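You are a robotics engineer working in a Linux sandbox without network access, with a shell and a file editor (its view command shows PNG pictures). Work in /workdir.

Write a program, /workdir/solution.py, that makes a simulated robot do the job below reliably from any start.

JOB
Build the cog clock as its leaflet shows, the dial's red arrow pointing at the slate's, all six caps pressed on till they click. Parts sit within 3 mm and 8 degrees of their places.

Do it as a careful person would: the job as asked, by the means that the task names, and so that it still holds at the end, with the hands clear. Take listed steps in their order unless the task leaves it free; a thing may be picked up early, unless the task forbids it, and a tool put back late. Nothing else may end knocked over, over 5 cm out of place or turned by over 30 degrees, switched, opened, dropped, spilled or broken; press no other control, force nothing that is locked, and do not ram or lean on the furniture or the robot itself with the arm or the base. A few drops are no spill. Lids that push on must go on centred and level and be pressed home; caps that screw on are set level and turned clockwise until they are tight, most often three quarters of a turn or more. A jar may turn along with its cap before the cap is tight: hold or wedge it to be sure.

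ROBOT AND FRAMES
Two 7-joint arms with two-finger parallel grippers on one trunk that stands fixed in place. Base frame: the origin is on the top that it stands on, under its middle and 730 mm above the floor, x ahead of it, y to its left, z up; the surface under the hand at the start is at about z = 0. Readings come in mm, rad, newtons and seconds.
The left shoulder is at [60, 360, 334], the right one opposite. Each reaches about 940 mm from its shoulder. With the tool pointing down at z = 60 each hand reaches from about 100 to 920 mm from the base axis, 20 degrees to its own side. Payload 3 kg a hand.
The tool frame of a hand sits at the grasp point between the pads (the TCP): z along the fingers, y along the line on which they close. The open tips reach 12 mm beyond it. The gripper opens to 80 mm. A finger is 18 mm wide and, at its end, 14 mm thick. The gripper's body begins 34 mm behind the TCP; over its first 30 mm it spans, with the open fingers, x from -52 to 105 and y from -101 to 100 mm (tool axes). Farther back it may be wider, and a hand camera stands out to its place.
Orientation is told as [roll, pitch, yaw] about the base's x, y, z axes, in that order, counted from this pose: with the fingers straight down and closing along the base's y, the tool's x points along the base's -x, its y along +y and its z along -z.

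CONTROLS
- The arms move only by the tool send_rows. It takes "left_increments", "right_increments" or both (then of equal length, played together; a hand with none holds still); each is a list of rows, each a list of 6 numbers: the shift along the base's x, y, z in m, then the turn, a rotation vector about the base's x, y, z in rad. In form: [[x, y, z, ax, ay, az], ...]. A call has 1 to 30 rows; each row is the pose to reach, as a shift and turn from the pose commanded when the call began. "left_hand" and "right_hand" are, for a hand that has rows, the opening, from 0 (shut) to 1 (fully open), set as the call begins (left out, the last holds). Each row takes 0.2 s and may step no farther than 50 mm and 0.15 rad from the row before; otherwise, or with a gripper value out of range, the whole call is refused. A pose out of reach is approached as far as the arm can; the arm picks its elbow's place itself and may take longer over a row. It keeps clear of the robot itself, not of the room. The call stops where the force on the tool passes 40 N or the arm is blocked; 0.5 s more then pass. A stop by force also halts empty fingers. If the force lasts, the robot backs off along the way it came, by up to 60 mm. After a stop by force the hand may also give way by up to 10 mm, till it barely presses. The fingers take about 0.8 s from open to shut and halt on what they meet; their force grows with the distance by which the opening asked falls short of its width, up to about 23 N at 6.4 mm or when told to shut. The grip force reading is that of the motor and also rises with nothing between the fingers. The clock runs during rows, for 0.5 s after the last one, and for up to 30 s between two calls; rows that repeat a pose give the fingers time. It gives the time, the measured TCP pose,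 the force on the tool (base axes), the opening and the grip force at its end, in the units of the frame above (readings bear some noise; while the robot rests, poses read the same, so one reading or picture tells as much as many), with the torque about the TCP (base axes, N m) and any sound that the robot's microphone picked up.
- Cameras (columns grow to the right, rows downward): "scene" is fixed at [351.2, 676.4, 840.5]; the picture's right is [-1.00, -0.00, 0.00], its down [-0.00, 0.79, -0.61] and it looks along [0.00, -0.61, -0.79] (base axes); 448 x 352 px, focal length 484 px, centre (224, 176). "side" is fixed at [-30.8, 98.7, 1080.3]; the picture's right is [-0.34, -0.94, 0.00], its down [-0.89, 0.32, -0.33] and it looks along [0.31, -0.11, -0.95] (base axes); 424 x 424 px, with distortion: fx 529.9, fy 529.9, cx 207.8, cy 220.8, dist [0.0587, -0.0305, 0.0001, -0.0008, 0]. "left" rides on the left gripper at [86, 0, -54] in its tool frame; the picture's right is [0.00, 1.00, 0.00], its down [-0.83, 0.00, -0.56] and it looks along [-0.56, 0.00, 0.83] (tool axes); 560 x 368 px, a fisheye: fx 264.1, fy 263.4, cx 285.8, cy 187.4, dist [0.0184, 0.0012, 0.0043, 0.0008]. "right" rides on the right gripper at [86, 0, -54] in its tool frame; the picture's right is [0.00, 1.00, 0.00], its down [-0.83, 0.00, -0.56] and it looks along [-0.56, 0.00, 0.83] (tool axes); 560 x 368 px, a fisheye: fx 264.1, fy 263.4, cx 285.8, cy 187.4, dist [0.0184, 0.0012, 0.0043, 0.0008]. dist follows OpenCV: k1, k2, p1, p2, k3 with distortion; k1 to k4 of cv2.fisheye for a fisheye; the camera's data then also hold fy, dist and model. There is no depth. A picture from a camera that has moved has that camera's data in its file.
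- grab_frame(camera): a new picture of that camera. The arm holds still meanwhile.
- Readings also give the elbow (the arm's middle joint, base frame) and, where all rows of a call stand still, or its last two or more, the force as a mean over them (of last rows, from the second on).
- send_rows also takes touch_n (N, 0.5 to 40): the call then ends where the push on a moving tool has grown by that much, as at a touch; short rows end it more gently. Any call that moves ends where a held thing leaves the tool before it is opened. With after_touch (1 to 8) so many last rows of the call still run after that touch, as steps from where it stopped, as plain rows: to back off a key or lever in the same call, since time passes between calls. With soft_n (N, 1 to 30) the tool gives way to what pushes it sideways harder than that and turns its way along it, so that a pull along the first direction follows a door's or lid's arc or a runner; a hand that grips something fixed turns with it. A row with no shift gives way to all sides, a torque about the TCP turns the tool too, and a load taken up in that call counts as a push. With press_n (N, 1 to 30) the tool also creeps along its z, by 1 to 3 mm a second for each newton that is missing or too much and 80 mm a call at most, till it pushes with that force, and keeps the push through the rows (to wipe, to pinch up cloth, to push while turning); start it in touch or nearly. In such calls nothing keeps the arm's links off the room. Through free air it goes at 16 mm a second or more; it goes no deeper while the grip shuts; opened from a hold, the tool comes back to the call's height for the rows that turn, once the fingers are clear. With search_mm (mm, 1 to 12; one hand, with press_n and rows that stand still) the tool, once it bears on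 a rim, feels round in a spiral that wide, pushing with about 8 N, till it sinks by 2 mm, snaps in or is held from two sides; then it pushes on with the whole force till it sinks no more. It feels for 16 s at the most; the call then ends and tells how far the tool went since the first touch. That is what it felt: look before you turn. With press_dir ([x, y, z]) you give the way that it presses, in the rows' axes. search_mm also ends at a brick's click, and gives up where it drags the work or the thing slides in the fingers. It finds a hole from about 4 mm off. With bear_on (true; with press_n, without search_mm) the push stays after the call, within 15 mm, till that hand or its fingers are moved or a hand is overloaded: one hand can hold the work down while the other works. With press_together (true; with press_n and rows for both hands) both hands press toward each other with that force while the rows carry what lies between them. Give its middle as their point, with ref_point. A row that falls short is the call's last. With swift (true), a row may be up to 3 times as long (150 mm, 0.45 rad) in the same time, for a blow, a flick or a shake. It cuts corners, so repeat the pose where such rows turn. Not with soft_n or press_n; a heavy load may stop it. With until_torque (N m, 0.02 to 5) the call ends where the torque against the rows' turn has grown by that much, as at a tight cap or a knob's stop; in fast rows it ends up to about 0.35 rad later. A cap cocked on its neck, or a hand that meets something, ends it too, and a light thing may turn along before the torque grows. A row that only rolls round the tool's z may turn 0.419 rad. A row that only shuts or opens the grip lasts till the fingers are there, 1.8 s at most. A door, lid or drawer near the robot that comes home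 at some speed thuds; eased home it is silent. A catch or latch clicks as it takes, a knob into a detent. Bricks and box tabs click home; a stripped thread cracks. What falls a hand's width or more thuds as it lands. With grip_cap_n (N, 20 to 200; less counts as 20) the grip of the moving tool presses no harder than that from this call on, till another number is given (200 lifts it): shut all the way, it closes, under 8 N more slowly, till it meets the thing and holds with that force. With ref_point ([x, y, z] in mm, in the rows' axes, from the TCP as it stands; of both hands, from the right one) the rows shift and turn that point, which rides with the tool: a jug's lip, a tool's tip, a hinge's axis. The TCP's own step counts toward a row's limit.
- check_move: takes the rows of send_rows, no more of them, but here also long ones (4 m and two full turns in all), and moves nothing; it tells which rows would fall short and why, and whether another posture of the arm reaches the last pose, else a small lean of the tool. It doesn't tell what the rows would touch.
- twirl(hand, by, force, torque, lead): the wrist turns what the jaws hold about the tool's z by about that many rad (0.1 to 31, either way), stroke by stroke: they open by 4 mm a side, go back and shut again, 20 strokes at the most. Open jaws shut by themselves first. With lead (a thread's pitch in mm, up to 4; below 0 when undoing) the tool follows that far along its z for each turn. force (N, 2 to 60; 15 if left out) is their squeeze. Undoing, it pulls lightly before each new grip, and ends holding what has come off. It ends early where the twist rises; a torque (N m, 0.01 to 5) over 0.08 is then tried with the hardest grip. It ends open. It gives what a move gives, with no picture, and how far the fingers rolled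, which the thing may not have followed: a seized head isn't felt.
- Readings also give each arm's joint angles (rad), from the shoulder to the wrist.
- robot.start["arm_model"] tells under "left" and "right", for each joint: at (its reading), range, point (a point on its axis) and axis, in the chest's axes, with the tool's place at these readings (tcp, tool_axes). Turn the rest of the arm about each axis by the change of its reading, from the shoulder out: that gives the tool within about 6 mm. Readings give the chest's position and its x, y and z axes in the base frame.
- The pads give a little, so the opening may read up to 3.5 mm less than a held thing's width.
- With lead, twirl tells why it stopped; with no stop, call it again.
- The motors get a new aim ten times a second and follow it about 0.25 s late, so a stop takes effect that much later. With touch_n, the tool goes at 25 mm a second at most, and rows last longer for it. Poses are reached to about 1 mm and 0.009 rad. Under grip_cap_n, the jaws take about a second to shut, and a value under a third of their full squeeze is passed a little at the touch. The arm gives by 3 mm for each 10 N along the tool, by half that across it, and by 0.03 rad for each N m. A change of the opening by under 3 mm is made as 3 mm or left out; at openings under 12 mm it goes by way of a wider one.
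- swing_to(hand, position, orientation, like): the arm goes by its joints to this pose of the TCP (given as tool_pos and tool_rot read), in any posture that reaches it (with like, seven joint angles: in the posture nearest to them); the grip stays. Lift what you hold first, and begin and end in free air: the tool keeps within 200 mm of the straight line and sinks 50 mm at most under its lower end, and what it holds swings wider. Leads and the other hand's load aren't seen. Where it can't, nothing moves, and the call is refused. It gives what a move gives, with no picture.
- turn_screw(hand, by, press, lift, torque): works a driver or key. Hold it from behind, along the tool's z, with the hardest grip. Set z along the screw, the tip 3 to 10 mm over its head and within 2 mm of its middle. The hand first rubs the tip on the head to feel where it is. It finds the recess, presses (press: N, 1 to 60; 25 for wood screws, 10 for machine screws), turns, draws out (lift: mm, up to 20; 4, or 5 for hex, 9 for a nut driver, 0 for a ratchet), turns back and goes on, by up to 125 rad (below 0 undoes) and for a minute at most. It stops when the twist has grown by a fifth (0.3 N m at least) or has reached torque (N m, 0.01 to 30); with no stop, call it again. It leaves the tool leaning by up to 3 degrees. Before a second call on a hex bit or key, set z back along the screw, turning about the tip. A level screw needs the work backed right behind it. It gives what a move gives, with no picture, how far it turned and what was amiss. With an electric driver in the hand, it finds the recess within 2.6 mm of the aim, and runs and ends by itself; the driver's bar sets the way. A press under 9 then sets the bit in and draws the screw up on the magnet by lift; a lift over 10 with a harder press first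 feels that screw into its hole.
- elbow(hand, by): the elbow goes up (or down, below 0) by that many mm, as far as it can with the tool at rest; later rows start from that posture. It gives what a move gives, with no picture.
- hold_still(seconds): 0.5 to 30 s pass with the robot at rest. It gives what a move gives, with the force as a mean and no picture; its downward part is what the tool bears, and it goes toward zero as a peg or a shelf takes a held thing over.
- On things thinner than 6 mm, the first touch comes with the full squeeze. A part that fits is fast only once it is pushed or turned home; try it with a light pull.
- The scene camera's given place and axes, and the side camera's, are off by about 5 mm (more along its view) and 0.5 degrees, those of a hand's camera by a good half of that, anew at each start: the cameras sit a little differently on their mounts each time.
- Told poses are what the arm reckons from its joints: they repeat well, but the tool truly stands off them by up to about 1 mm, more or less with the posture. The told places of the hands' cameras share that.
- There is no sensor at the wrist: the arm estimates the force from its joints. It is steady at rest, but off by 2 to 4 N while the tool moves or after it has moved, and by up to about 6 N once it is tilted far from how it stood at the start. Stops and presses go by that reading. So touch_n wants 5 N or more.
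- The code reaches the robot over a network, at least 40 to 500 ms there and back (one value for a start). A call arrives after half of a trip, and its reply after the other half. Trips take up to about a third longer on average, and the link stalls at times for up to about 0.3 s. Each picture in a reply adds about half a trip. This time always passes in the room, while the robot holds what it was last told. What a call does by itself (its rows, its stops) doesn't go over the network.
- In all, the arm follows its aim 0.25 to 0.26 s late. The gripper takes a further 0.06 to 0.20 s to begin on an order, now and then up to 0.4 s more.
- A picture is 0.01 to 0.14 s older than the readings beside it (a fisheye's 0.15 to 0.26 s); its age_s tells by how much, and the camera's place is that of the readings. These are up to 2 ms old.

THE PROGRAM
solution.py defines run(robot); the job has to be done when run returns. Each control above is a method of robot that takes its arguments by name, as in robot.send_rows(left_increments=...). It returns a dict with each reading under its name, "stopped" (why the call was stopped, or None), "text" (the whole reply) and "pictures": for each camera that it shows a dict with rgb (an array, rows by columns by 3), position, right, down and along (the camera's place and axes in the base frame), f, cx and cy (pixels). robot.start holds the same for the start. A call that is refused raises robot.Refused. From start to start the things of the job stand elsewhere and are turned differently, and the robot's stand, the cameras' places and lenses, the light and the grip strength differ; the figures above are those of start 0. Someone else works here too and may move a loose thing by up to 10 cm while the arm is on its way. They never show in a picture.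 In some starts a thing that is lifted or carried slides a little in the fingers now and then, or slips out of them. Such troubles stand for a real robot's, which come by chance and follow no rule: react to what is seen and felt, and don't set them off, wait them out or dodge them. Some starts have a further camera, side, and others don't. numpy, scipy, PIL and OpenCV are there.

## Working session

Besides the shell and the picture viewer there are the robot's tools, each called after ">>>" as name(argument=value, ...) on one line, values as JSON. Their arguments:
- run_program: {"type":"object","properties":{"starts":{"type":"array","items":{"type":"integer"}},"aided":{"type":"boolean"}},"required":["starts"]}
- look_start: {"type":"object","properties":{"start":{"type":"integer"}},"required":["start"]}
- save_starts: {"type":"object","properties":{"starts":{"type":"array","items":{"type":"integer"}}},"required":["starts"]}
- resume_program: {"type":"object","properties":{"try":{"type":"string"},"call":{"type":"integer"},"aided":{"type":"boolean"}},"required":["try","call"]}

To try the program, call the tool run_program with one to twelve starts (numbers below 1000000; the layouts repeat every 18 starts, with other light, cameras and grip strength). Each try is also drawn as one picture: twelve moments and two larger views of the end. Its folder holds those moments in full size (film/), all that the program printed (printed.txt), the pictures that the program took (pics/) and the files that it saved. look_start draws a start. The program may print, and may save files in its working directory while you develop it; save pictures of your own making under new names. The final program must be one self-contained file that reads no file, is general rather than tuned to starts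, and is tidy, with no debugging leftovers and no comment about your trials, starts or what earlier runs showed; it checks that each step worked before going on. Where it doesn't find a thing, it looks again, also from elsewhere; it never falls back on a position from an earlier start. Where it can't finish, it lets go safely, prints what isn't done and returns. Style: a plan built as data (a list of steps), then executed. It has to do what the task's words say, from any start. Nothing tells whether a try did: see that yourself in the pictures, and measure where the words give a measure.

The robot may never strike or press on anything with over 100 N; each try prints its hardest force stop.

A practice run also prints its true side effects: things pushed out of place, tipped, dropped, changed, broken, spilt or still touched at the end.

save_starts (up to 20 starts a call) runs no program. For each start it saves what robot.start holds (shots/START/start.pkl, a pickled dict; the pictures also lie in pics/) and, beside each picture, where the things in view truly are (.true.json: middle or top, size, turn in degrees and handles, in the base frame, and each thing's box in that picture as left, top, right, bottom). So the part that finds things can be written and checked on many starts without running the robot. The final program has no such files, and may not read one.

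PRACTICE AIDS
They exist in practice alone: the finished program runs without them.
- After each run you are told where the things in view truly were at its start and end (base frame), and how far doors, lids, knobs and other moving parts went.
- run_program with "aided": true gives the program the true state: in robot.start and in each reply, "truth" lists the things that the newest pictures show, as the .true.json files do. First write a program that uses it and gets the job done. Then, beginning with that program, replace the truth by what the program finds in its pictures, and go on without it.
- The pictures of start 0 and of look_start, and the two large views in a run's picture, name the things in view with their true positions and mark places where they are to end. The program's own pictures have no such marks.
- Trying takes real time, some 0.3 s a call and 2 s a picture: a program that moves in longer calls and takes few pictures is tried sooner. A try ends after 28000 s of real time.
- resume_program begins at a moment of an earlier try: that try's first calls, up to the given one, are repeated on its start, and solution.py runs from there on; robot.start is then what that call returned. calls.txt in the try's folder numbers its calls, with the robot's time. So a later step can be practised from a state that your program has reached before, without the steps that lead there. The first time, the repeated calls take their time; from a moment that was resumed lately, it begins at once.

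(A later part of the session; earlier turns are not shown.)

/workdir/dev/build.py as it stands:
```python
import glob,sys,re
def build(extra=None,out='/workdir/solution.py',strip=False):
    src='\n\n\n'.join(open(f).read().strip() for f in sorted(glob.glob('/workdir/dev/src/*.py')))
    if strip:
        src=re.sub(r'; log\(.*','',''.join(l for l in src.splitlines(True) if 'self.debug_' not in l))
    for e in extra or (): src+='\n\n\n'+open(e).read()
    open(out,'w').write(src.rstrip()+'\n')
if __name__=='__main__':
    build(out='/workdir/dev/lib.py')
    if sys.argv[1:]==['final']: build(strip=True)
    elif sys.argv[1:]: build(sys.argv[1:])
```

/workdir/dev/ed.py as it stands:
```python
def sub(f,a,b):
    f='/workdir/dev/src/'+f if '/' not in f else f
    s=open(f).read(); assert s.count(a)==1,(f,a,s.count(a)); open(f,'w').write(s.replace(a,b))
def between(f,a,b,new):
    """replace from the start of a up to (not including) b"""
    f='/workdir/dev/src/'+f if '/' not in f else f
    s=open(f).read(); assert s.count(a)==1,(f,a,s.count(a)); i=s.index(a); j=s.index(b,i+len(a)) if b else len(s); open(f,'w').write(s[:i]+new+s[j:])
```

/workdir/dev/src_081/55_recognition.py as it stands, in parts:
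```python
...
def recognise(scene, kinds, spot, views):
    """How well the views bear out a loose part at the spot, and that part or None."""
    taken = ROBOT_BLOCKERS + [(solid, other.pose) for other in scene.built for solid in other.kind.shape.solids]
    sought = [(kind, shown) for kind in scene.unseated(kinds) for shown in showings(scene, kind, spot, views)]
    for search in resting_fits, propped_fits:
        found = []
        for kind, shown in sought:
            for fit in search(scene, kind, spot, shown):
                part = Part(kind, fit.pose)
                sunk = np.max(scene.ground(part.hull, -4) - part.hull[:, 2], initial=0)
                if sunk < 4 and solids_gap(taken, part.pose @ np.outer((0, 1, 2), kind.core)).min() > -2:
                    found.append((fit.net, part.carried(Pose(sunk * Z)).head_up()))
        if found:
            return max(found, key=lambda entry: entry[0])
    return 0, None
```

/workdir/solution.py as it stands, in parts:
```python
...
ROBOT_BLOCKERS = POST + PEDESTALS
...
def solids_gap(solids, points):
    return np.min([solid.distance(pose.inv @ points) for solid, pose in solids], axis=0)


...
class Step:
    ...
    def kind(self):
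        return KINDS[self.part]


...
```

```bash
cd /workdir/dev && cat > e1.py <<'EOF'
from ed import *
sub('55_recognition.py','    taken = ROBOT_BLOCKERS + [(solid, other.pose) for','    taken = [(solid, other.pose) for')
sub('55_recognition.py','''                if sunk < 4 and solids_gap(taken, part.pose @ np.outer((0, 1, 2), kind.core)).min() > -2:
''','''                bore = part.pose @ np.outer((0, 1, 2), kind.core)
                if sunk < 4 and (not taken or solids_gap(taken, bore).min() > -2):
''')
EOF
python e1.py && rm e1.py && cd .. && python dev/build.py final && python -m py_compile solution.py && awk 'length>130' solution.py | wc -l; cp solution.py dev/final_081.py; rm -rf dev/src_081; cp -r dev/src dev/src_081; cd dev; python t_77.py 2>&1 | grep -- '->'
```

```text
0
  -> 601 (array([452.8,  64.3,  24.3]), 14) 10
  -> 595 (array([452.9,  64.3,  24.3]), 14) 10
  -> 22 (array([406.8,   3.8,  32. ]), 90) 1
  -> 52 (array([404.4,   3.8,  32. ]), 90) 1
  -> 52 (array([404.8,   3.7,  32.1]), 88) 2
```

>>> run_program(starts=[1626,1627,1628,1629,1630,1631,1632,1633,1634,1635,1636,1637])

```text
start 1626: the program ran to its end; ended at 1466 s after 1140 calls; force stops 0; side effects: none; picture: runs/081_start1626/film.png
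truly, at the start (base frame, mm): slate plaque middle [412.0, -117.0, 52.0], turned 1.0 degrees; big brass wheel middle [532.0, 219.0, 15.0], turned 61.0 degrees; copper wheel middle [370.0, 199.0, 18.0], turned 90.0 degrees; short spacer middle [208.0, 203.0, 17.0], turned 22.0 degrees; big steel wheel middle [522.0, -458.0, 18.0], turned -172.0 degrees; teal wheel middle [435.0, -327.0, 18.0], turned 56.0 degrees; short spacer middle [245.0, 206.0, 17.0], turned -75.0 degrees; small brass wheel middle [378.0, 127.0, 18.0], turned -129.0 degrees; middle spacer middle [159.0, 203.0, 10.0], turned -124.0 degrees; tall spacer middle [297.0, 216.0, 27.0], turned -49.0 degrees; clock dial middle [332.0, -411.0, 18.0], turned 82.0 degrees; hour hand middle [189.0, -242.0, 17.0], turned 147.0 degrees; minute hand middle [213.0, -149.0, 17.0], turned 66.0 degrees; pearl cap middle [147.0, 121.0, 6.0], turned 64.0 degrees; pearl cap middle [58.0, -203.0, 6.0], turned -124.0 degrees; pearl cap middle [181.0, 85.0, 6.0], turned -101.0 degrees
truly, at the end (base frame, mm): slate plaque middle [412.0, -119.0, 52.0], turned 1.0 degrees; big brass wheel middle [348.0, -90.0, 30.0], turned 60.0 degrees; copper wheel middle [336.0, -144.0, 40.0], turned 72.0 degrees; short spacer middle [490.0, -101.0, 29.0], turned 2.0 degrees; big steel wheel middle [475.0, -153.0, 30.0], turned -139.0 degrees; teal wheel middle [490.0, -101.0, 40.0], turned -179.0 degrees; short spacer middle [336.0, -144.0, 29.0], turned -166.0 degrees; small brass wheel middle [462.0, -66.0, 50.0], turned 2.0 degrees; middle spacer middle [462.0, -66.0, 34.0], turned -111.0 degrees; tall spacer middle [413.0, -119.0, 39.0], turned -50.0 degrees; clock dial middle [412.0, -119.0, 60.0], turned 1.0 degrees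; hour hand middle [403.0, -113.0, 71.0], turned 57.0 degrees; minute hand middle [427.0, -111.0, 80.0], turned -59.0 degrees; pearl cap middle [337.0, -144.0, 52.0], turned 62.0 degrees; pearl cap middle [348.0, -90.0, 42.0], turned -110.0 degrees; pearl cap middle [412.0, -119.0, 91.0], turned -98.0 degrees
cap: the cap slipped out of the fingers
cap: the cap slipped out of the fingers
The clock is built.

start 1627: the program ran to its end; ended at 1893 s after 1176 calls; force stops 0; side effects: none; picture: runs/081_start1627/film.png
truly, at the start (base frame, mm): slate plaque middle [357.0, -22.0, 52.0], turned -91.0 degrees; big brass wheel middle [447.0, 286.0, 18.0], turned -91.0 degrees; copper wheel middle [454.0, 201.0, 18.0], turned 1.0 degrees; short spacer middle [197.0, 111.0, 17.0], turned -155.0 degrees; big steel wheel middle [543.0, -353.0, 6.0], turned -142.0 degrees; teal wheel middle [406.0, -221.0, 18.0], turned -54.0 degrees; short spacer middle [246.0, 114.0, 17.0], turned 174.0 degrees; small brass wheel middle [355.0, 196.0, 18.0], turned 172.0 degrees; middle spacer middle [271.0, 232.0, 22.0], turned 128.0 degrees; tall spacer middle [324.0, 373.0, 8.0], turned -12.0 degrees; clock dial middle [322.0, -314.0, 18.0], turned -91.0 degrees; hour hand middle [238.0, -312.0, 17.0], turned 123.0 degrees; minute hand middle [237.0, 22.0, 17.0], turned 136.0 degrees; pearl cap middle [160.0, 255.0, 6.0], turned 13.0 degrees; pearl cap middle [183.0, -157.0, 18.0], turned 57.0 degrees; pearl cap middle [217.0, 214.0, 18.0], turned 84.0 degrees
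truly, at the end (base frame, mm): slate plaque middle [359.0, -22.0, 52.0], turned -91.0 degrees; big brass wheel middle [390.0, 41.0, 30.0], turned -151.0 degrees; copper wheel middle [337.0, 54.0, 40.0], turned -19.0 degrees; short spacer middle [375.0, -101.0, 29.0], turned -157.0 degrees; big steel wheel middle [325.0, -84.0, 30.0], turned -91.0 degrees; teal wheel middle [375.0, -101.0, 40.0], turned -91.0 degrees; short spacer middle [337.0, 54.0, 29.0], turned 70.0 degrees; small brass wheel middle [411.0, -73.0, 50.0], turned 148.0 degrees; middle spacer middle [411.0, -73.0, 34.0], turned 126.0 degrees; tall spacer middle [359.0, -23.0, 39.0], turned 24.0 degrees; clock dial middle [360.0, -22.0, 60.0], turned -90.0 degrees; hour hand middle [366.0, -14.0, 71.0], turned -34.0 degrees; minute hand middle [368.0, -37.0, 80.0], turned -150.0 degrees; pearl cap middle [375.0, -101.0, 52.0], turned 47.0 degrees; pearl cap middle [411.0, -73.0, 62.0], turned 65.0 degrees; pearl cap middle [336.0, 54.0, 52.0], turned 97.0 degrees
big brass wheel: the big brass wheel has jammed or tipped on its pin
The clock is built.

start 1628: the program ran to its end; ended at 1471 s after 1109 calls; force stops 0; side effects: none; picture: runs/081_start1628/film.png
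truly, at the start (base frame, mm): slate plaque middle [371.0, 19.0, 52.0], turned -88.0 degrees; big brass wheel middle [423.0, 360.0, 18.0], turned 165.0 degrees; copper wheel middle [380.0, 231.0, 18.0], turned -61.0 degrees; short spacer middle [165.0, 447.0, 5.0], turned 161.0 degrees; big steel wheel middle [385.0, -294.0, 18.0], turned 96.0 degrees; teal wheel middle [499.0, -206.0, 6.0], turned 81.0 degrees; short spacer middle [159.0, 272.0, 17.0], turned -40.0 degrees; small brass wheel middle [302.0, 254.0, 18.0], turned -106.0 degrees; middle spacer middle [161.0, 173.0, 22.0], turned -87.0 degrees; tall spacer middle [91.0, 203.0, 15.0], turned -8.0 degrees; clock dial middle [285.0, -242.0, 18.0], turned -90.0 degrees; hour hand middle [33.0, -218.0, 5.0], turned 47.0 degrees; minute hand middle [181.0, 72.0, 17.0], turned 127.0 degrees; pearl cap middle [37.0, 198.0, 6.0], turned 49.0 degrees; pearl cap middle [173.0, -56.0, 18.0], turned 117.0 degrees; pearl cap middle [5.0, 236.0, 6.0], turned 105.0 degrees
truly, at the end (base frame, mm): slate plaque middle [372.0, 19.0, 52.0], turned -88.0 degrees; big brass wheel middle [399.0, 84.0, 30.0], turned 152.0 degrees; copper wheel middle [345.0, 94.0, 40.0], turned -87.0 degrees; short spacer middle [392.0, -58.0, 29.0], turned 80.0 degrees; big steel wheel middle [341.0, -44.0, 30.0], turned -15.0 degrees; teal wheel middle [392.0, -58.0, 40.0], turned 93.0 degrees; short spacer middle [345.0, 94.0, 29.0], turned -105.0 degrees; small brass wheel middle [426.0, -28.0, 50.0], turned 151.0 degrees; middle spacer middle [426.0, -28.0, 34.0], turned -68.0 degrees; tall spacer middle [372.0, 19.0, 39.0], turned -6.0 degrees; clock dial middle [372.0, 19.0, 60.0], turned -88.0 degrees; hour hand middle [378.0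, 29.0, 71.0], turned -30.0 degrees; minute hand middle [381.0, 5.0, 80.0], turned -148.0 degrees; pearl cap middle [392.0, -58.0, 52.0], turned 32.0 degrees; pearl cap middle [399.0, 84.0, 42.0], turned 119.0 degrees; pearl cap middle [372.0, 19.0, 91.0], turned 154.0 degrees
The clock is built.

start 1629: the program ran to its end; ended at 2475 s after 1913 calls; force stops 0; side effects: clock cap2 on the floor; picture: runs/081_start1629/film.png
truly, at the start (base frame, mm): slate plaque middle [315.0, 0.0, 52.0], turned -90.0 degrees; big brass wheel middle [330.0, 300.0, 18.0], turned -123.0 degrees; copper wheel middle [402.0, 171.0, 18.0], turned -103.0 degrees; short spacer middle [153.0, 156.0, 17.0], turned -19.0 degrees; big steel wheel middle [457.0, -331.0, 18.0], turned -93.0 degrees; teal wheel middle [427.0, -235.0, 18.0], turned -17.0 degrees; short spacer middle [158.0, 200.0, 17.0], turned -77.0 degrees; small brass wheel middle [315.0, 190.0, 18.0], turned -90.0 degrees; middle spacer middle [131.0, 248.0, 10.0], turned -68.0 degrees; tall spacer middle [103.0, 168.0, 15.0], turned 104.0 degrees; clock dial middle [259.0, -278.0, 18.0], turned 155.0 degrees; hour hand middle [112.0, 46.0, 5.0], turned -128.0 degrees; minute hand middle [173.0, -52.0, 17.0], turned -167.0 degrees; pearl cap middle [63.0, 159.0, 6.0], turned -140.0 degrees; pearl cap middle [187.0, -144.0, 18.0], turned 114.0 degrees; pearl cap middle [-29.0, 111.0, 6.0], turned -106.0 degrees
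truly, at the end (base frame, mm): slate plaque middle [318.0, -69.0, 52.0], turned -116.0 degrees; big brass wheel middle [373.0, -25.0, 30.0], turned -114.0 degrees; copper wheel middle [330.0, 9.0, 40.0], turned 156.0 degrees; short spacer middle [330.0, 9.0, 29.0], turned 84.0 degrees; big steel wheel middle [260.0, -110.0, 30.0], turned -44.0 degrees; teal wheel middle [299.0, -147.0, 40.0], turned -25.0 degrees; short spacer middle [299.0, -147.0, 29.0], turned -105.0 degrees; small brass wheel middle [342.0, -137.0, 50.0], turned -112.0 degrees; middle spacer middle [343.0, -137.0, 34.0], turned -154.0 degrees; tall spacer middle [317.0, -69.0, 39.0], turned 81.0 degrees; clock dial middle [318.0, -69.0, 60.0], turned -116.0 degrees; hour hand middle [325.0, -61.0, 71.0], turned -44.0 degrees; minute hand middle [321.0, -85.0, 79.0], turned -169.0 degrees; pearl cap middle [330.0, 9.0, 52.0], turned 162.0 degrees; pearl cap middle [260.0, -110.0, 42.0], turned 39.0 degrees; pearl cap middle [-649.0, 1396.0, -722.0], turned 111.0 degrees
small brass wheel: the small brass wheel slipped out of the fingers
cap: the cap slipped out of the fingers
hour hand: the hour hand does not show where it was
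cap: the cap slipped out of the fingers
cap: the cap slipped out of the fingers
Stopping: no hand can get at the cap.
Not done: the cap on the centre pin.

start 1630: the program ran to its end; ended at 662 s after 413 calls; force stops 0; side effects: none; picture: runs/081_start1630/film.png
truly, at the start (base frame, mm): slate plaque middle [397.0, -93.0, 52.0], turned 12.0 degrees; big brass wheel middle [344.0, 86.0, 18.0], turned 6.0 degrees; copper wheel middle [497.0, 187.0, 18.0], turned 2.0 degrees; short spacer middle [182.0, 313.0, 8.0], turned 94.0 degrees; big steel wheel middle [523.0, -344.0, 17.0], turned -45.0 degrees; teal wheel middle [422.0, -323.0, 18.0], turned 119.0 degrees; short spacer middle [257.0, 288.0, 17.0], turned 127.0 degrees; small brass wheel middle [353.0, 267.0, 18.0], turned 19.0 degrees; middle spacer middle [290.0, 403.0, 10.0], turned -54.0 degrees; tall spacer middle [299.0, 301.0, 27.0], turned 78.0 degrees; clock dial middle [307.0, -277.0, 18.0], turned 92.0 degrees; hour hand middle [237.0, 97.0, 17.0], turned -40.0 degrees; minute hand middle [136.0, -55.0, 5.0], turned 127.0 degrees; pearl cap middle [125.0, 136.0, 6.0], turned -97.0 degrees; pearl cap middle [205.0, -188.0, 18.0], turned 77.0 degrees; pearl cap middle [260.0, 231.0, 18.0], turned 53.0 degrees
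truly, at the end (base frame, mm): slate plaque middle [395.0, -95.0, 52.0], turned 12.0 degrees; big brass wheel middle [326.0, -79.0, 30.0], turned -48.0 degrees; copper wheel middle [497.0, 187.0, 18.0], turned 2.0 degrees; short spacer middle [133.0, 303.0, 5.0], turned -20.0 degrees; big steel wheel middle [463.0, -115.0, 30.0], turned 84.0 degrees; teal wheel middle [422.0, -323.0, 18.0], turned 119.0 degrees; short spacer middle [326.0, -134.0, 29.0], turned 76.0 degrees; small brass wheel middle [353.0, 267.0, 18.0], turned 19.0 degrees; middle spacer middle [433.0, -34.0, 34.0], turned -40.0 degrees; tall spacer middle [395.0, -95.0, 39.0], turned 81.0 degrees; clock dial middle [307.0, -277.0, 18.0], turned 92.0 degrees; hour hand middle [237.0, 97.0, 17.0], turned -40.0 degrees; minute hand middle [136.0, -55.0, 5.0], turned 127.0 degrees; pearl cap middle [125.0, 136.0, 6.0], turned -97.0 degrees; pearl cap middle [205.0, -188.0, 18.0], turned 77.0 degrees; pearl cap middle [327.0, 71.0, 18.0], turned 54.0 degrees
Stopping: no hand can get at the short spacer.
Not done: the short spacer on the right pin.
Not done: the teal wheel on the right pin.
Not done: the copper wheel on the left pin.
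Not done: the small brass wheel on the upper right pin.
Not done: the cap on the lower right pin.
Not done: the cap on the upper left pin.
Not done: the cap on the left pin.
Not done: the cap on the right pin.
Not done: the cap on the upper right pin.
Not done: the dial on the centre pin.
Not done: the hour hand on the centre pin.
Not done: the minute hand on the centre pin.
Not done: the cap on the centre pin.

start 1631: the program ran to its end; ended at 1489 s after 998 calls; force stops 0; side effects: none; picture: runs/081_start1631/film.png
truly, at the start (base frame, mm): slate plaque middle [365.0, 0.0, 52.0], turned -90.0 degrees; big brass wheel middle [445.0, 283.0, 18.0], turned 20.0 degrees; copper wheel middle [411.0, 187.0, 18.0], turned 106.0 degrees; short spacer middle [193.0, 174.0, 17.0], turned 23.0 degrees; big steel wheel middle [463.0, -350.0, 18.0], turned 78.0 degrees; teal wheel middle [462.0, -227.0, 18.0], turned -34.0 degrees; short spacer middle [228.0, 403.0, 5.0], turned 171.0 degrees; small brass wheel middle [492.0, 64.0, 18.0], turned -74.0 degrees; middle spacer middle [204.0, 283.0, 22.0], turned 118.0 degrees; tall spacer middle [215.0, 219.0, 27.0], turned 173.0 degrees; clock dial middle [335.0, -292.0, 18.0], turned -90.0 degrees; hour hand middle [203.0, -316.0, 17.0], turned -130.0 degrees; minute hand middle [205.0, -53.0, 17.0], turned -67.0 degrees; pearl cap middle [220.0, 125.0, 18.0], turned 61.0 degrees; pearl cap middle [181.0, -173.0, 6.0], turned 175.0 degrees; pearl cap middle [263.0, 193.0, 18.0], turned 103.0 degrees
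truly, at the end (base frame, mm): slate plaque middle [366.0, 0.0, 52.0], turned -90.0 degrees; big brass wheel middle [397.0, 65.0, 30.0], turned 30.0 degrees; copper wheel middle [343.0, 76.0, 40.0], turned 54.0 degrees; short spacer middle [342.0, 76.0, 29.0], turned 8.0 degrees; big steel wheel middle [333.0, -62.0, 30.0], turned 126.0 degrees; teal wheel middle [384.0, -77.0, 40.0], turned 0.0 degrees; short spacer middle [384.0, -77.0, 29.0], turned 143.0 degrees; small brass wheel middle [418.0, -49.0, 50.0], turned -90.0 degrees; middle spacer middle [419.0, -49.0, 34.0], turned 119.0 degrees; tall spacer middle [367.0, 0.0, 39.0], turned 170.0 degrees; clock dial middle [367.0, 0.0, 60.0], turned -89.0 degrees; hour hand middle [372.0, 10.0, 71.0], turned -33.0 degrees; minute hand middle [375.0, -14.0, 80.0], turned -150.0 degrees; pearl cap middle [333.0, -62.0, 42.0], turned 47.0 degrees; pearl cap middle [366.0, 0.0, 91.0], turned 177.0 degrees; pearl cap middle [396.0, 64.0, 42.0], turned 119.0 degrees
The clock is built.

start 1632: the program ran to its end; ended at 1504 s after 1143 calls; force stops 0; side effects: none; picture: runs/081_start1632/film.png
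truly, at the start (base frame, mm): slate plaque middle [365.0, -100.0, 52.0], turned -90.0 degrees; big brass wheel middle [530.0, 214.0, 16.0], turned -177.0 degrees; copper wheel middle [397.0, 77.0, 18.0], turned -25.0 degrees; short spacer middle [310.0, 48.0, 17.0], turned 55.0 degrees; big steel wheel middle [551.0, -424.0, 12.0], turned -35.0 degrees; teal wheel middle [483.0, -282.0, 18.0], turned -28.0 degrees; short spacer middle [255.0, 260.0, 17.0], turned -174.0 degrees; small brass wheel middle [374.0, 153.0, 18.0], turned 94.0 degrees; middle spacer middle [263.0, 196.0, 22.0], turned -103.0 degrees; tall spacer middle [303.0, 153.0, 27.0], turned -158.0 degrees; clock dial middle [322.0, -368.0, 18.0], turned -162.0 degrees; hour hand middle [213.0, -65.0, 17.0], turned 23.0 degrees; minute hand middle [242.0, -121.0, 17.0], turned -40.0 degrees; pearl cap middle [106.0, 35.0, 6.0], turned 135.0 degrees; pearl cap middle [202.0, -191.0, 18.0], turned -88.0 degrees; pearl cap middle [251.0, 107.0, 18.0], turned 84.0 degrees
truly, at the end (base frame, mm): slate plaque middle [364.0, -102.0, 52.0], turned -90.0 degrees; big brass wheel middle [394.0, -38.0, 30.0], turned 149.0 degrees; copper wheel middle [340.0, -26.0, 40.0], turned -17.0 degrees; short spacer middle [340.0, -26.0, 29.0], turned 24.0 degrees; big steel wheel middle [329.0, -163.0, 30.0], turned 127.0 degrees; teal wheel middle [380.0, -179.0, 40.0], turned -91.0 degrees; short spacer middle [380.0, -179.0, 29.0], turned 156.0 degrees; small brass wheel middle [415.0, -152.0, 50.0], turned 151.0 degrees; middle spacer middle [415.0, -152.0, 34.0], turned -102.0 degrees; tall spacer middle [363.0, -102.0, 39.0], turned -162.0 degrees; clock dial middle [363.0, -101.0, 60.0], turned -90.0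 degrees; hour hand middle [369.0, -92.0, 71.0], turned -30.0 degrees; minute hand middle [371.0, -116.0, 80.0], turned -151.0 degrees; pearl cap middle [340.0, -25.0, 52.0], turned 119.0 degrees; pearl cap middle [394.0, -38.0, 42.0], turned -73.0 degrees; pearl cap middle [329.0, -163.0, 42.0], turned 55.0 degrees
small brass wheel: the small brass wheel slipped out of the fingers
The clock is built.

start 1633: the program ran to its end; ended at 3058 s after 1885 calls; force stops 0; side effects: none; picture: runs/081_start1633/film.png
truly, at the start (base frame, mm): slate plaque middle [371.0, -111.0, 52.0], turned -159.0 degrees; big brass wheel middle [510.0, 204.0, 18.0], turned 94.0 degrees; copper wheel middle [365.0, 195.0, 18.0], turned -172.0 degrees; short spacer middle [200.0, 214.0, 17.0], turned 169.0 degrees; big steel wheel middle [442.0, -364.0, 18.0], turned 86.0 degrees; teal wheel middle [409.0, -279.0, 18.0], turned 177.0 degrees; short spacer middle [99.0, 61.0, 5.0], turned 6.0 degrees; small brass wheel middle [423.0, 59.0, 18.0], turned -57.0 degrees; middle spacer middle [163.0, 96.0, 10.0], turned -59.0 degrees; tall spacer middle [257.0, 304.0, 8.0], turned -4.0 degrees; clock dial middle [335.0, -392.0, 18.0], turned -90.0 degrees; hour hand middle [146.0, -427.0, 5.0], turned 83.0 degrees; minute hand middle [263.0, -500.0, 5.0], turned 146.0 degrees; pearl cap middle [181.0, 34.0, 6.0], turned 72.0 degrees; pearl cap middle [156.0, -177.0, 6.0], turned -134.0 degrees; pearl cap middle [239.0, 175.0, 18.0], turned 159.0 degrees
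truly, at the end (base frame, mm): slate plaque middle [369.0, -112.0, 52.0], turned -159.0 degrees; big brass wheel middle [440.0, -117.0, 30.0], turned -39.0 degrees; copper wheel middle [431.0, -63.0, 40.0], turned -158.0 degrees; short spacer middle [302.0, -156.0, 29.0], turned -79.0 degrees; big steel wheel middle [299.0, -103.0, 30.0], turned -87.0 degrees; teal wheel middle [302.0, -156.0, 40.0], turned 113.0 degrees; short spacer middle [432.0, -62.0, 29.0], turned 60.0 degrees; small brass wheel middle [341.0, -179.0, 50.0], turned -40.0 degrees; middle spacer middle [341.0, -178.0, 34.0], turned -83.0 degrees; tall spacer middle [369.0, -112.0, 39.0], turned 37.0 degrees; clock dial middle [344.0, -135.0, 61.0], turned -150.0 degrees; hour hand middle [146.0, -427.0, 5.0], turned 83.0 degrees; minute hand middle [263.0, -500.0, 5.0], turned 146.0 degrees; pearl cap middle [181.0, 34.0, 6.0], turned 72.0 degrees; pearl cap middle [440.0, -117.0, 42.0], turned -126.0 degrees; pearl cap middle [303.0, -156.0, 52.0], turned 151.0 degrees
big steel wheel: the big steel wheel slipped out of the fingers
big steel wheel: the big steel wheel slipped out of the fingers
big brass wheel: the big brass wheel slipped out of the fingers
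copper wheel: the copper wheel slipped out of the fingers
dial: the dial slipped out of the fingers
dial: the left arm was stopped on its way
dial: the left arm was stopped on its way
dial: the left arm was stopped on its way
Stopping: no dial is to be found.
Not done: the dial on the centre pin.
Not done: the hour hand on the centre pin.
Not done: the minute hand on the centre pin.
Not done: the cap on the centre pin.

start 1634: the program ran to its end; ended at 1449 s after 1089 calls; force stops 0; side effects: none; picture: runs/081_start1634/film.png
truly, at the start (base frame, mm): slate plaque middle [365.0, -50.0, 52.0], turned -90.0 degrees; big brass wheel middle [329.0, 142.0, 18.0], turned 49.0 degrees; copper wheel middle [475.0, 158.0, 18.0], turned 64.0 degrees; short spacer middle [251.0, 189.0, 17.0], turned -179.0 degrees; big steel wheel middle [489.0, -385.0, 18.0], turned 74.0 degrees; teal wheel middle [433.0, -224.0, 18.0], turned 37.0 degrees; short spacer middle [177.0, 210.0, 8.0], turned -88.0 degrees; small brass wheel middle [499.0, -15.0, 18.0], turned 72.0 degrees; middle spacer middle [282.0, 330.0, 10.0], turned -108.0 degrees; tall spacer middle [164.0, 300.0, 8.0], turned 88.0 degrees; clock dial middle [335.0, -342.0, 18.0], turned -90.0 degrees; hour hand middle [187.0, -69.0, 16.0], turned -89.0 degrees; minute hand middle [326.0, -467.0, 5.0], turned 172.0 degrees; pearl cap middle [226.0, 61.0, 18.0], turned 10.0 degrees; pearl cap middle [204.0, -168.0, 18.0], turned 23.0 degrees; pearl cap middle [227.0, 132.0, 18.0], turned -58.0 degrees
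truly, at the end (base frame, mm): slate plaque middle [365.0, -48.0, 52.0], turned -90.0 degrees; big brass wheel middle [395.0, 16.0, 30.0], turned 90.0 degrees; copper wheel middle [341.0, 28.0, 40.0], turned -18.0 degrees; short spacer middle [341.0, 28.0, 29.0], turned 47.0 degrees; big steel wheel middle [331.0, -110.0, 30.0], turned 54.0 degrees; teal wheel middle [382.0, -126.0, 40.0], turned 2.0 degrees; short spacer middle [382.0, -126.0, 29.0], turned -87.0 degrees; small brass wheel middle [417.0, -98.0, 50.0], turned 31.0 degrees; middle spacer middle [417.0, -98.0, 34.0], turned -104.0 degrees; tall spacer middle [365.0, -48.0, 39.0], turned -127.0 degrees; clock dial middle [365.0, -48.0, 60.0], turned -89.0 degrees; hour hand middle [370.0, -39.0, 71.0], turned -33.0 degrees; minute hand middle [373.0, -63.0, 80.0], turned -150.0 degrees; pearl cap middle [331.0, -110.0, 42.0], turned 8.0 degrees; pearl cap middle [395.0, 16.0, 42.0], turned -27.0 degrees; pearl cap middle [341.0, 28.0, 54.0], turned -60.0 degrees
The clock is built.

start 1635: the program ran to its end; ended at 2217 s after 1330 calls; force stops 0; side effects: none; picture: runs/081_start1635/film.png
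truly, at the start (base frame, mm): slate plaque middle [375.0, 34.0, 52.0], turned -172.0 degrees; big brass wheel middle [450.0, 310.0, 18.0], turned -90.0 degrees; copper wheel middle [485.0, 209.0, 18.0], turned -29.0 degrees; short spacer middle [206.0, 217.0, 17.0], turned 42.0 degrees; big steel wheel middle [476.0, -333.0, 18.0], turned -107.0 degrees; teal wheel middle [442.0, -197.0, 18.0], turned 170.0 degrees; short spacer middle [283.0, 384.0, 8.0], turned -179.0 degrees; small brass wheel middle [363.0, 234.0, 18.0], turned 143.0 degrees; middle spacer middle [244.0, 303.0, 22.0], turned -13.0 degrees; tall spacer middle [287.0, 229.0, 27.0], turned 86.0 degrees; clock dial middle [335.0, -292.0, 18.0], turned -90.0 degrees; hour hand middle [195.0, -309.0, 17.0], turned 113.0 degrees; minute hand middle [98.0, -118.0, 5.0], turned 149.0 degrees; pearl cap middle [200.0, 152.0, 18.0], turned 175.0 degrees; pearl cap middle [197.0, -175.0, 18.0], turned -68.0 degrees; pearl cap middle [254.0, 245.0, 18.0], turned 73.0 degrees
truly, at the end (base frame, mm): slate plaque middle [377.0, 36.0, 52.0], turned -172.0 degrees; big brass wheel middle [445.0, 16.0, 30.0], turned -52.0 degrees; copper wheel middle [471.0, 469.0, 6.0], turned -36.0 degrees; short spacer middle [465.0, 83.0, 32.0], turned 147.0 degrees; big steel wheel middle [311.0, 62.0, 30.0], turned -171.0 degrees; teal wheel middle [302.0, 9.0, 40.0], turned -172.0 degrees; short spacer middle [302.0, 9.0, 29.0], turned 39.0 degrees; small brass wheel middle [363.0, 234.0, 18.0], turned 143.0 degrees; middle spacer middle [335.0, -22.0, 34.0], turned -67.0 degrees; tall spacer middle [377.0, 37.0, 39.0], turned 96.0 degrees; clock dial middle [335.0, -292.0, 18.0], turned -90.0 degrees; hour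 hand middle [195.0, -309.0, 17.0], turned 113.0 degrees; minute hand middle [98.0, -118.0, 5.0], turned 149.0 degrees; pearl cap middle [200.0, 152.0, 18.0], turned 175.0 degrees; pearl cap middle [197.0, -175.0, 18.0], turned -68.0 degrees; pearl cap middle [254.0, 245.0, 18.0], turned 73.0 degrees
copper wheel: the copper wheel does not sit right
copper wheel: the copper wheel does not sit right
copper wheel: the copper wheel does not sit right
copper wheel: the copper wheel does not sit right
copper wheel: the copper wheel does not sit right
copper wheel: the copper wheel does not sit right
copper wheel: the copper wheel does not sit right
copper wheel: the copper wheel does not sit right
copper wheel: the copper wheel does not sit right
copper wheel: the copper wheel does not sit right
copper wheel: the copper wheel does not sit right
Stopping: the copper wheel could not be put on the left pin.
Not done: the copper wheel on the left pin.
Not done: the small brass wheel on the upper right pin.
Not done: the cap on the lower right pin.
Not done: the cap on the upper left pin.
Not done: the cap on the left pin.
Not done: the cap on the right pin.
Not done: the cap on the upper right pin.
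Not done: the dial on the centre pin.
Not done: the hour hand on the centre pin.
Not done: the minute hand on the centre pin.
Not done: the cap on the centre pin.

start 1636: the program ran to its end; ended at 1846 s after 1240 calls; force stops 0; side effects: none; picture: runs/081_start1636/film.png
truly, at the start (base frame, mm): slate plaque middle [365.0, 0.0, 52.0], turned -90.0 degrees; big brass wheel middle [525.0, 315.0, 17.0], turned 86.0 degrees; copper wheel middle [397.0, 298.0, 18.0], turned -34.0 degrees; short spacer middle [306.0, 165.0, 17.0], turned -23.0 degrees; big steel wheel middle [475.0, -289.0, 18.0], turned -5.0 degrees; teal wheel middle [437.0, -179.0, 18.0], turned 147.0 degrees; short spacer middle [152.0, 198.0, 5.0], turned -173.0 degrees; small brass wheel middle [333.0, 223.0, 18.0], turned -90.0 degrees; middle spacer middle [141.0, 233.0, 10.0], turned 43.0 degrees; tall spacer middle [176.0, 337.0, 15.0], turned 57.0 degrees; clock dial middle [328.0, -332.0, 18.0], turned 129.0 degrees; hour hand middle [118.0, -21.0, 5.0], turned 128.0 degrees; minute hand middle [99.0, -118.0, 5.0], turned 168.0 degrees; pearl cap middle [203.0, 186.0, 18.0], turned -170.0 degrees; pearl cap middle [173.0, -138.0, 6.0], turned 169.0 degrees; pearl cap middle [237.0, 220.0, 18.0], turned -90.0 degrees
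truly, at the end (base frame, mm): slate plaque middle [364.0, -5.0, 52.0], turned -90.0 degrees; big brass wheel middle [394.0, 59.0, 30.0], turned 90.0 degrees; copper wheel middle [340.0, 71.0, 40.0], turned -90.0 degrees; short spacer middle [340.0, 71.0, 29.0], turned -19.0 degrees; big steel wheel middle [330.0, -67.0, 30.0], turned -90.0 degrees; teal wheel middle [381.0, -83.0, 40.0], turned 91.0 degrees; short spacer middle [381.0, -83.0, 29.0], turned 172.0 degrees; small brass wheel middle [416.0, -55.0, 50.0], turned -90.0 degrees; middle spacer middle [416.0, -55.0, 34.0], turned 41.0 degrees; tall spacer middle [364.0, -5.0, 39.0], turned 67.0 degrees; clock dial middle [364.0, -5.0, 60.0], turned -90.0 degrees; hour hand middle [370.0, 4.0, 71.0], turned -34.0 degrees; minute hand middle [373.0, -19.0, 80.0], turned -150.0 degrees; pearl cap middle [381.0, -83.0, 52.0], turned -169.0 degrees; pearl cap middle [330.0, -67.0, 42.0], turned 145.0 degrees; pearl cap middle [340.0, 71.0, 52.0], turned -93.0 degrees
big brass wheel: the big brass wheel slipped out of the fingers
The clock is built.

start 1637: the program ran to its end; ended at 1699 s after 1216 calls; force stops 0; side effects: none; picture: runs/081_start1637/film.png
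truly, at the start (base frame, mm): slate plaque middle [315.0, -50.0, 52.0], turned -90.0 degrees; big brass wheel middle [421.0, 239.0, 18.0], turned 24.0 degrees; copper wheel middle [446.0, 145.0, 18.0], turned -97.0 degrees; short spacer middle [178.0, 112.0, 17.0], turned 108.0 degrees; big steel wheel middle [403.0, -393.0, 18.0], turned -11.0 degrees; teal wheel middle [427.0, -215.0, 18.0], turned 65.0 degrees; short spacer middle [148.0, 243.0, 17.0], turned 157.0 degrees; small brass wheel middle [309.0, 158.0, 18.0], turned 157.0 degrees; middle spacer middle [248.0, 120.0, 22.0], turned -56.0 degrees; tall spacer middle [96.0, 257.0, 15.0], turned -123.0 degrees; clock dial middle [285.0, -342.0, 18.0], turned -90.0 degrees; hour hand middle [173.0, -379.0, 17.0], turned 37.0 degrees; minute hand middle [153.0, -52.0, 17.0], turned 122.0 degrees; pearl cap middle [96.0, 77.0, 6.0], turned 122.0 degrees; pearl cap middle [120.0, -222.0, 6.0], turned -175.0 degrees; pearl cap middle [149.0, 190.0, 18.0], turned -31.0 degrees
truly, at the end (base frame, mm): slate plaque middle [315.0, -47.0, 52.0], turned -90.0 degrees; big brass wheel middle [345.0, 17.0, 30.0], turned -30.0 degrees; copper wheel middle [291.0, 29.0, 40.0], turned -162.0 degrees; short spacer middle [332.0, -125.0, 29.0], turned 97.0 degrees; big steel wheel middle [281.0, -109.0, 30.0], turned -89.0 degrees; teal wheel middle [332.0, -125.0, 40.0], turned 180.0 degrees; short spacer middle [291.0, 29.0, 29.0], turned 105.0 degrees; small brass wheel middle [367.0, -97.0, 50.0], turned 150.0 degrees; middle spacer middle [367.0, -97.0, 34.0], turned -55.0 degrees; tall spacer middle [315.0, -47.0, 39.0], turned -141.0 degrees; clock dial middle [315.0, -47.0, 60.0], turned -90.0 degrees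; hour hand middle [320.0, -38.0, 71.0], turned -33.0 degrees; minute hand middle [323.0, -62.0, 80.0], turned -150.0 degrees; pearl cap middle [332.0, -125.0, 52.0], turned 124.0 degrees; pearl cap middle [367.0, -97.0, 62.0], turned -174.0 degrees; pearl cap middle [281.0, -109.0, 42.0], turned -95.0 degrees
The clock is built.
```

```bash
cd /workdir && cat dev/pn.py; for s in 1635 1634 1633 1630 1629; do echo $s; ls runs/081_start$s/pics/*.png | sed 's/.*\///; s/_left.png/L/; s/_right.png/R/' | sort -n | tr '\n' ' ' | cut -c1-1500; echo; done; ls runs/081_start1634; tail -2 runs/081_start1634/calls.txt
```

```text
import sys,cv2,numpy as np,glob
# pn.py run a b [cols]: contact sheet of the pictures whose file number lies in a..b ; or pn.py run n,n,n
d='/workdir/runs/'+sys.argv[1]
F=sorted((f for f in glob.glob(f'{d}/pics/*.png') if '/000_' not in f),key=lambda f:int(f.split('/')[-1].split('_')[0]))
num=lambda f:int(f.split('/')[-1].split('_')[0])
if ',' in sys.argv[2]: S=[int(x) for x in sys.argv[2].split(',') if x]; F=[f for f in F if num(f) in S]; c=int(sys.argv[3]) if len(sys.argv)>3 else 3
else: F=[f for f in F if int(sys.argv[2])<=num(f)<=int(sys.argv[3])]; c=int(sys.argv[4]) if len(sys.argv)>4 else 3
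ims=[]
for f in F:
    im=cv2.imread(f); im=(255*(im/255.)**0.75).astype(np.uint8)
    cv2.putText(im,f.split('/')[-1],(4,16),0,0.5,(0,255,255),1,cv2.LINE_AA); ims.append(im)
c=min(c,len(ims))
while len(ims)%c: ims.append(ims[0]*0)
cv2.imwrite('/workdir/view/a.png',np.vstack([np.hstack(ims[i:i+c]) for i in range(0,len(ims),c)]))
1635
000L 000R 000_scene.png 000_side.png 010L 013L 017L 020L 029R 032R 036R 039R 043R 051R 059R 071R 083R 091R 094R 108L 117L 127L 139L 147L 155L 159L 168L 171L 177L 188L 197L 200L 209L 216L 230R 241R 248R 251R 264L 278R 289R 299R 307R 310R 319R 327R 334R 341R 344R 357L 365L 370L 393L 397L 406L 417L 424L 427L 440R 447R 456R 467R 474R 477R 491L 498L 503L 514L 522L 525L 533L 544L 565L 572L 581L 592L 599L 602L 610L 621L 641L 649L 658L 668L 676L 680L 688L 698L 723R 730R 739R 750R 759R 762R 775L 782L 788L 794L 798L 808R 814R 819R 823R 827R 833R 838R 848L 854L 862L 878L 886L 895L 905L 911L 914L 922L 933L 953L 960L 969L 980L 988L 991L 999L 1009L 1030L 1037L 1046L 1056L 1061L 1064L 1073L 1083L 1105R 1112R 1122R 1132R 1140R 1143R 1156L 1163L 1169L 1174L 1178L 1189R 1195R 1200R 1204R 1208R 1214R 1219R 1229L 1234L 1242L 1252L 1259L 1262L 1271L 1278L 1288L 1295L 1298L 1306L 1313L 1330L 1337L 1346L 1356L 1363L 1366L 1374L 1381L 

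1634
000L 000R 000_scene.png 000_side.png 009L 013L 016L 020L 028R 032R 035R 039R 042R 050R 058R 064R 076R 084R 088R 102L 105L 116L 127L 136L 139L 148L 156L 172R 202L 209L 219L 230L 238L 242L 250L 258L 273R 284R 291R 294R 303R 310R 323L 326L 331L 342L 350L 353L 361L 369L 378L 393L 400L 410L 432L 435L 444L 455L 460L 468L 475L 477L 484L 492L 499L 506L 509L 522R 529R 534R 545R 552R 555R 569L 576L 585L 595L 604L 607L 615L 622L 632L 642L 649L 652L 660L 668L 677L 687L 692L 695L 711L 718L 723L 735L 740L 743L 759L 762L 772L 782L 788L 791L 806L 814L 827R 837R 841R 844R 863R 876L 886L 897L 903L 906L 927R 930R 944L 954L 961L 964L 972L 994L 1001L 1010L 1020L 1029L 1032L 1044R 1047R 1052R 1062R 1069R 1072R 1080R 1088R 1102L 1111L 1117L 1120L 1131R 1135R 

1633
000L 000R 000_scene.png 000_side.png 009L 013L 017L 020L 029R 032R 036R 039R 043R 050R 059R 065R 087R 095R 106R 125R 133R 139R 153R 161R 173L 178L 183L 187L 197R 201R 205R 209R 213R 218R 222R 231L 236L 242L 250L 265R 275R 281R 284R 297L 304L 310L 328L 335L 345L 356L 364L 367L 376L 383L 393L 415L 418L 423L 432L 440L 443L 451L 459L 464L 473L 479L 483L 496R 503R 511R 524L 537R 552L 561L 567L 570L 578L 590R 601R 610R 618R 621R 629R 637R 647L 651L 655L 659L 668R 672R 678R 682R 686R 690R 694R 703L 707L 718R 726R 740L 751L 759L 762L 770L 773L 782L 796L 803L 808L 813L 818L 822L 831R 836R 840R 844R 848R 852R 856R 865L 869L 875L 883L 892L 902L 909L 912L 920L 928L 933L 943L 950L 953L 965R 972R 987L 997L 1004L 1007L 1029R 1043L 1057R 1079R 1086R 1095R 1109R 1116R 1126R 1147R 1154R 1160R 1170R 1177R 1180R 1196R 1203R 1218L 1228L 1234L 1238L 1255L 1258L 1263L 1273L 1279L 1282L 1290L 1308L 1315L 1324L 1334L 1340L 1343L 1351L 1376R 1383R 1397L 1426L 1431L 1435L 1439L 1448R 1453R 1458R 1462R 1467R 1471R 1475R 1485L 1489L 1495L 1502L 1507L 1511L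 1515L 1519L 1528R 1534R 1539R 1543R 1547R 1552R 1556R 1565L 1569L 1573L 1577L 1581L 1585L 1594R 1598R 1602R 1606R 1610R 1614R 1618R 1627L 1631L 1637L 1644L 1657R 1664R 1671R 1678R 1685R 1692R 1699R 1706R 1713R 1721R 1728R 1733R 1740R 1743R 1750R 1758R 1771L 1783R 1790R 1797R 1804R 1808R 1815R 1818R 1825R 1832R 1839R 1844R 1852R 1859R 1866R 1873R 1880R 1887R 1895R 1902R 1909R 1916R 1923R 1930R 1937R 1945R 1952R 

1630
000L 000R 000_scene.png 000_side.png 010L 013L 017L 020L 029R 032R 036R 039R 043R 050R 059R 070R 083R 091R 095R 104R 113R 119R 130R 140R 143R 157L 165L 170L 180L 189L 192L 201L 208L 218L 228L 236L 239L 248L 251L 258L 266L 280R 291R 298R 306R 309R 318R 325R 338L 345L 378L 385L 393L 401L 408L 413L 429L 436L 445L 

1629
000L 000R 000_scene.png 000_side.png 009L 013L 016L 020L 028R 032R 035R 039R 042R 050R 058R 069R 081R 089R 092R 107L 115L 130R 141R 151R 154R 167L 175L 190R 200R 208R 215R 218R 231L 238L 261R 286L 294L 299L 310L 318L 321L 330L 337L 345L 352L 360L 374R 386R 394R 397R 409L 416L 431R 442R 449R 452R 461R 468R 475R 480R 491R 499R 502R 515L 522L 531L 542L 547L 550L 554L 561L 575R 593L 600L 614R 624R 632R 635R 643R 650R 664L 675L 681L 684L 704R 707R 721L 731L 738L 741L 756L 759L 776R 786R 791R 794R 802R 820R 822R 846L 866L 873L 882L 890L 900L 916L 923L 928L 938L 945L 948L 969R 976R 1020R 1027R 1032R 1052R 1068R 1075R 1084R 1094R 1100R 1103R 1121R 1128R 1137R 1147R 1154R 1157R 1167R 1182R 1189R 1198R 1220R 1227R 1234R 1241R 1248R 1258L 1263L 1267L 1271L 1280R 1285R 1289R 1293R 1297R 1303R 1308R 1319L 1324L 1331L 1338L 1350R 1357R 1364R 1374R 1379R 1386R 1393R 1403L 1407L 1411L 1416L 1425R 1429R 1433R 1437R 1441R 1446R 1451R 1462L 1468L 1475L 1482L 1494R 1501R 1510R 1524R 1532R 1538R 1550R 1557R 1560R 1574L 1584L 1593L 1596L 1604L 1611L 1620L 1636L 1643L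 1652L 1671L 1678L 1683L 1687L 1691L 1695L 1704R 1708R 1712R 1716R 1720R 1726R 1731R 1742L 1747L 1751L 1755L 1759L 1763L 1772R 1776R 1780R 1784R 1788R 1793R 1798R 1809L 1814L 1821L 1828L 1831L 1838L 1845L 1852L 1859L 1866L 1873L 1881L 1884L 1891L 1898L 1905L 1912L 1924R 1927R 1934R 1937R 1944R 1952R 1961R 1974R 1981R 

calls.txt
film
film.png
pics
printed.txt
solution.py
1088 1447.4 s check_move
1089 1449.1 s swing_to
```

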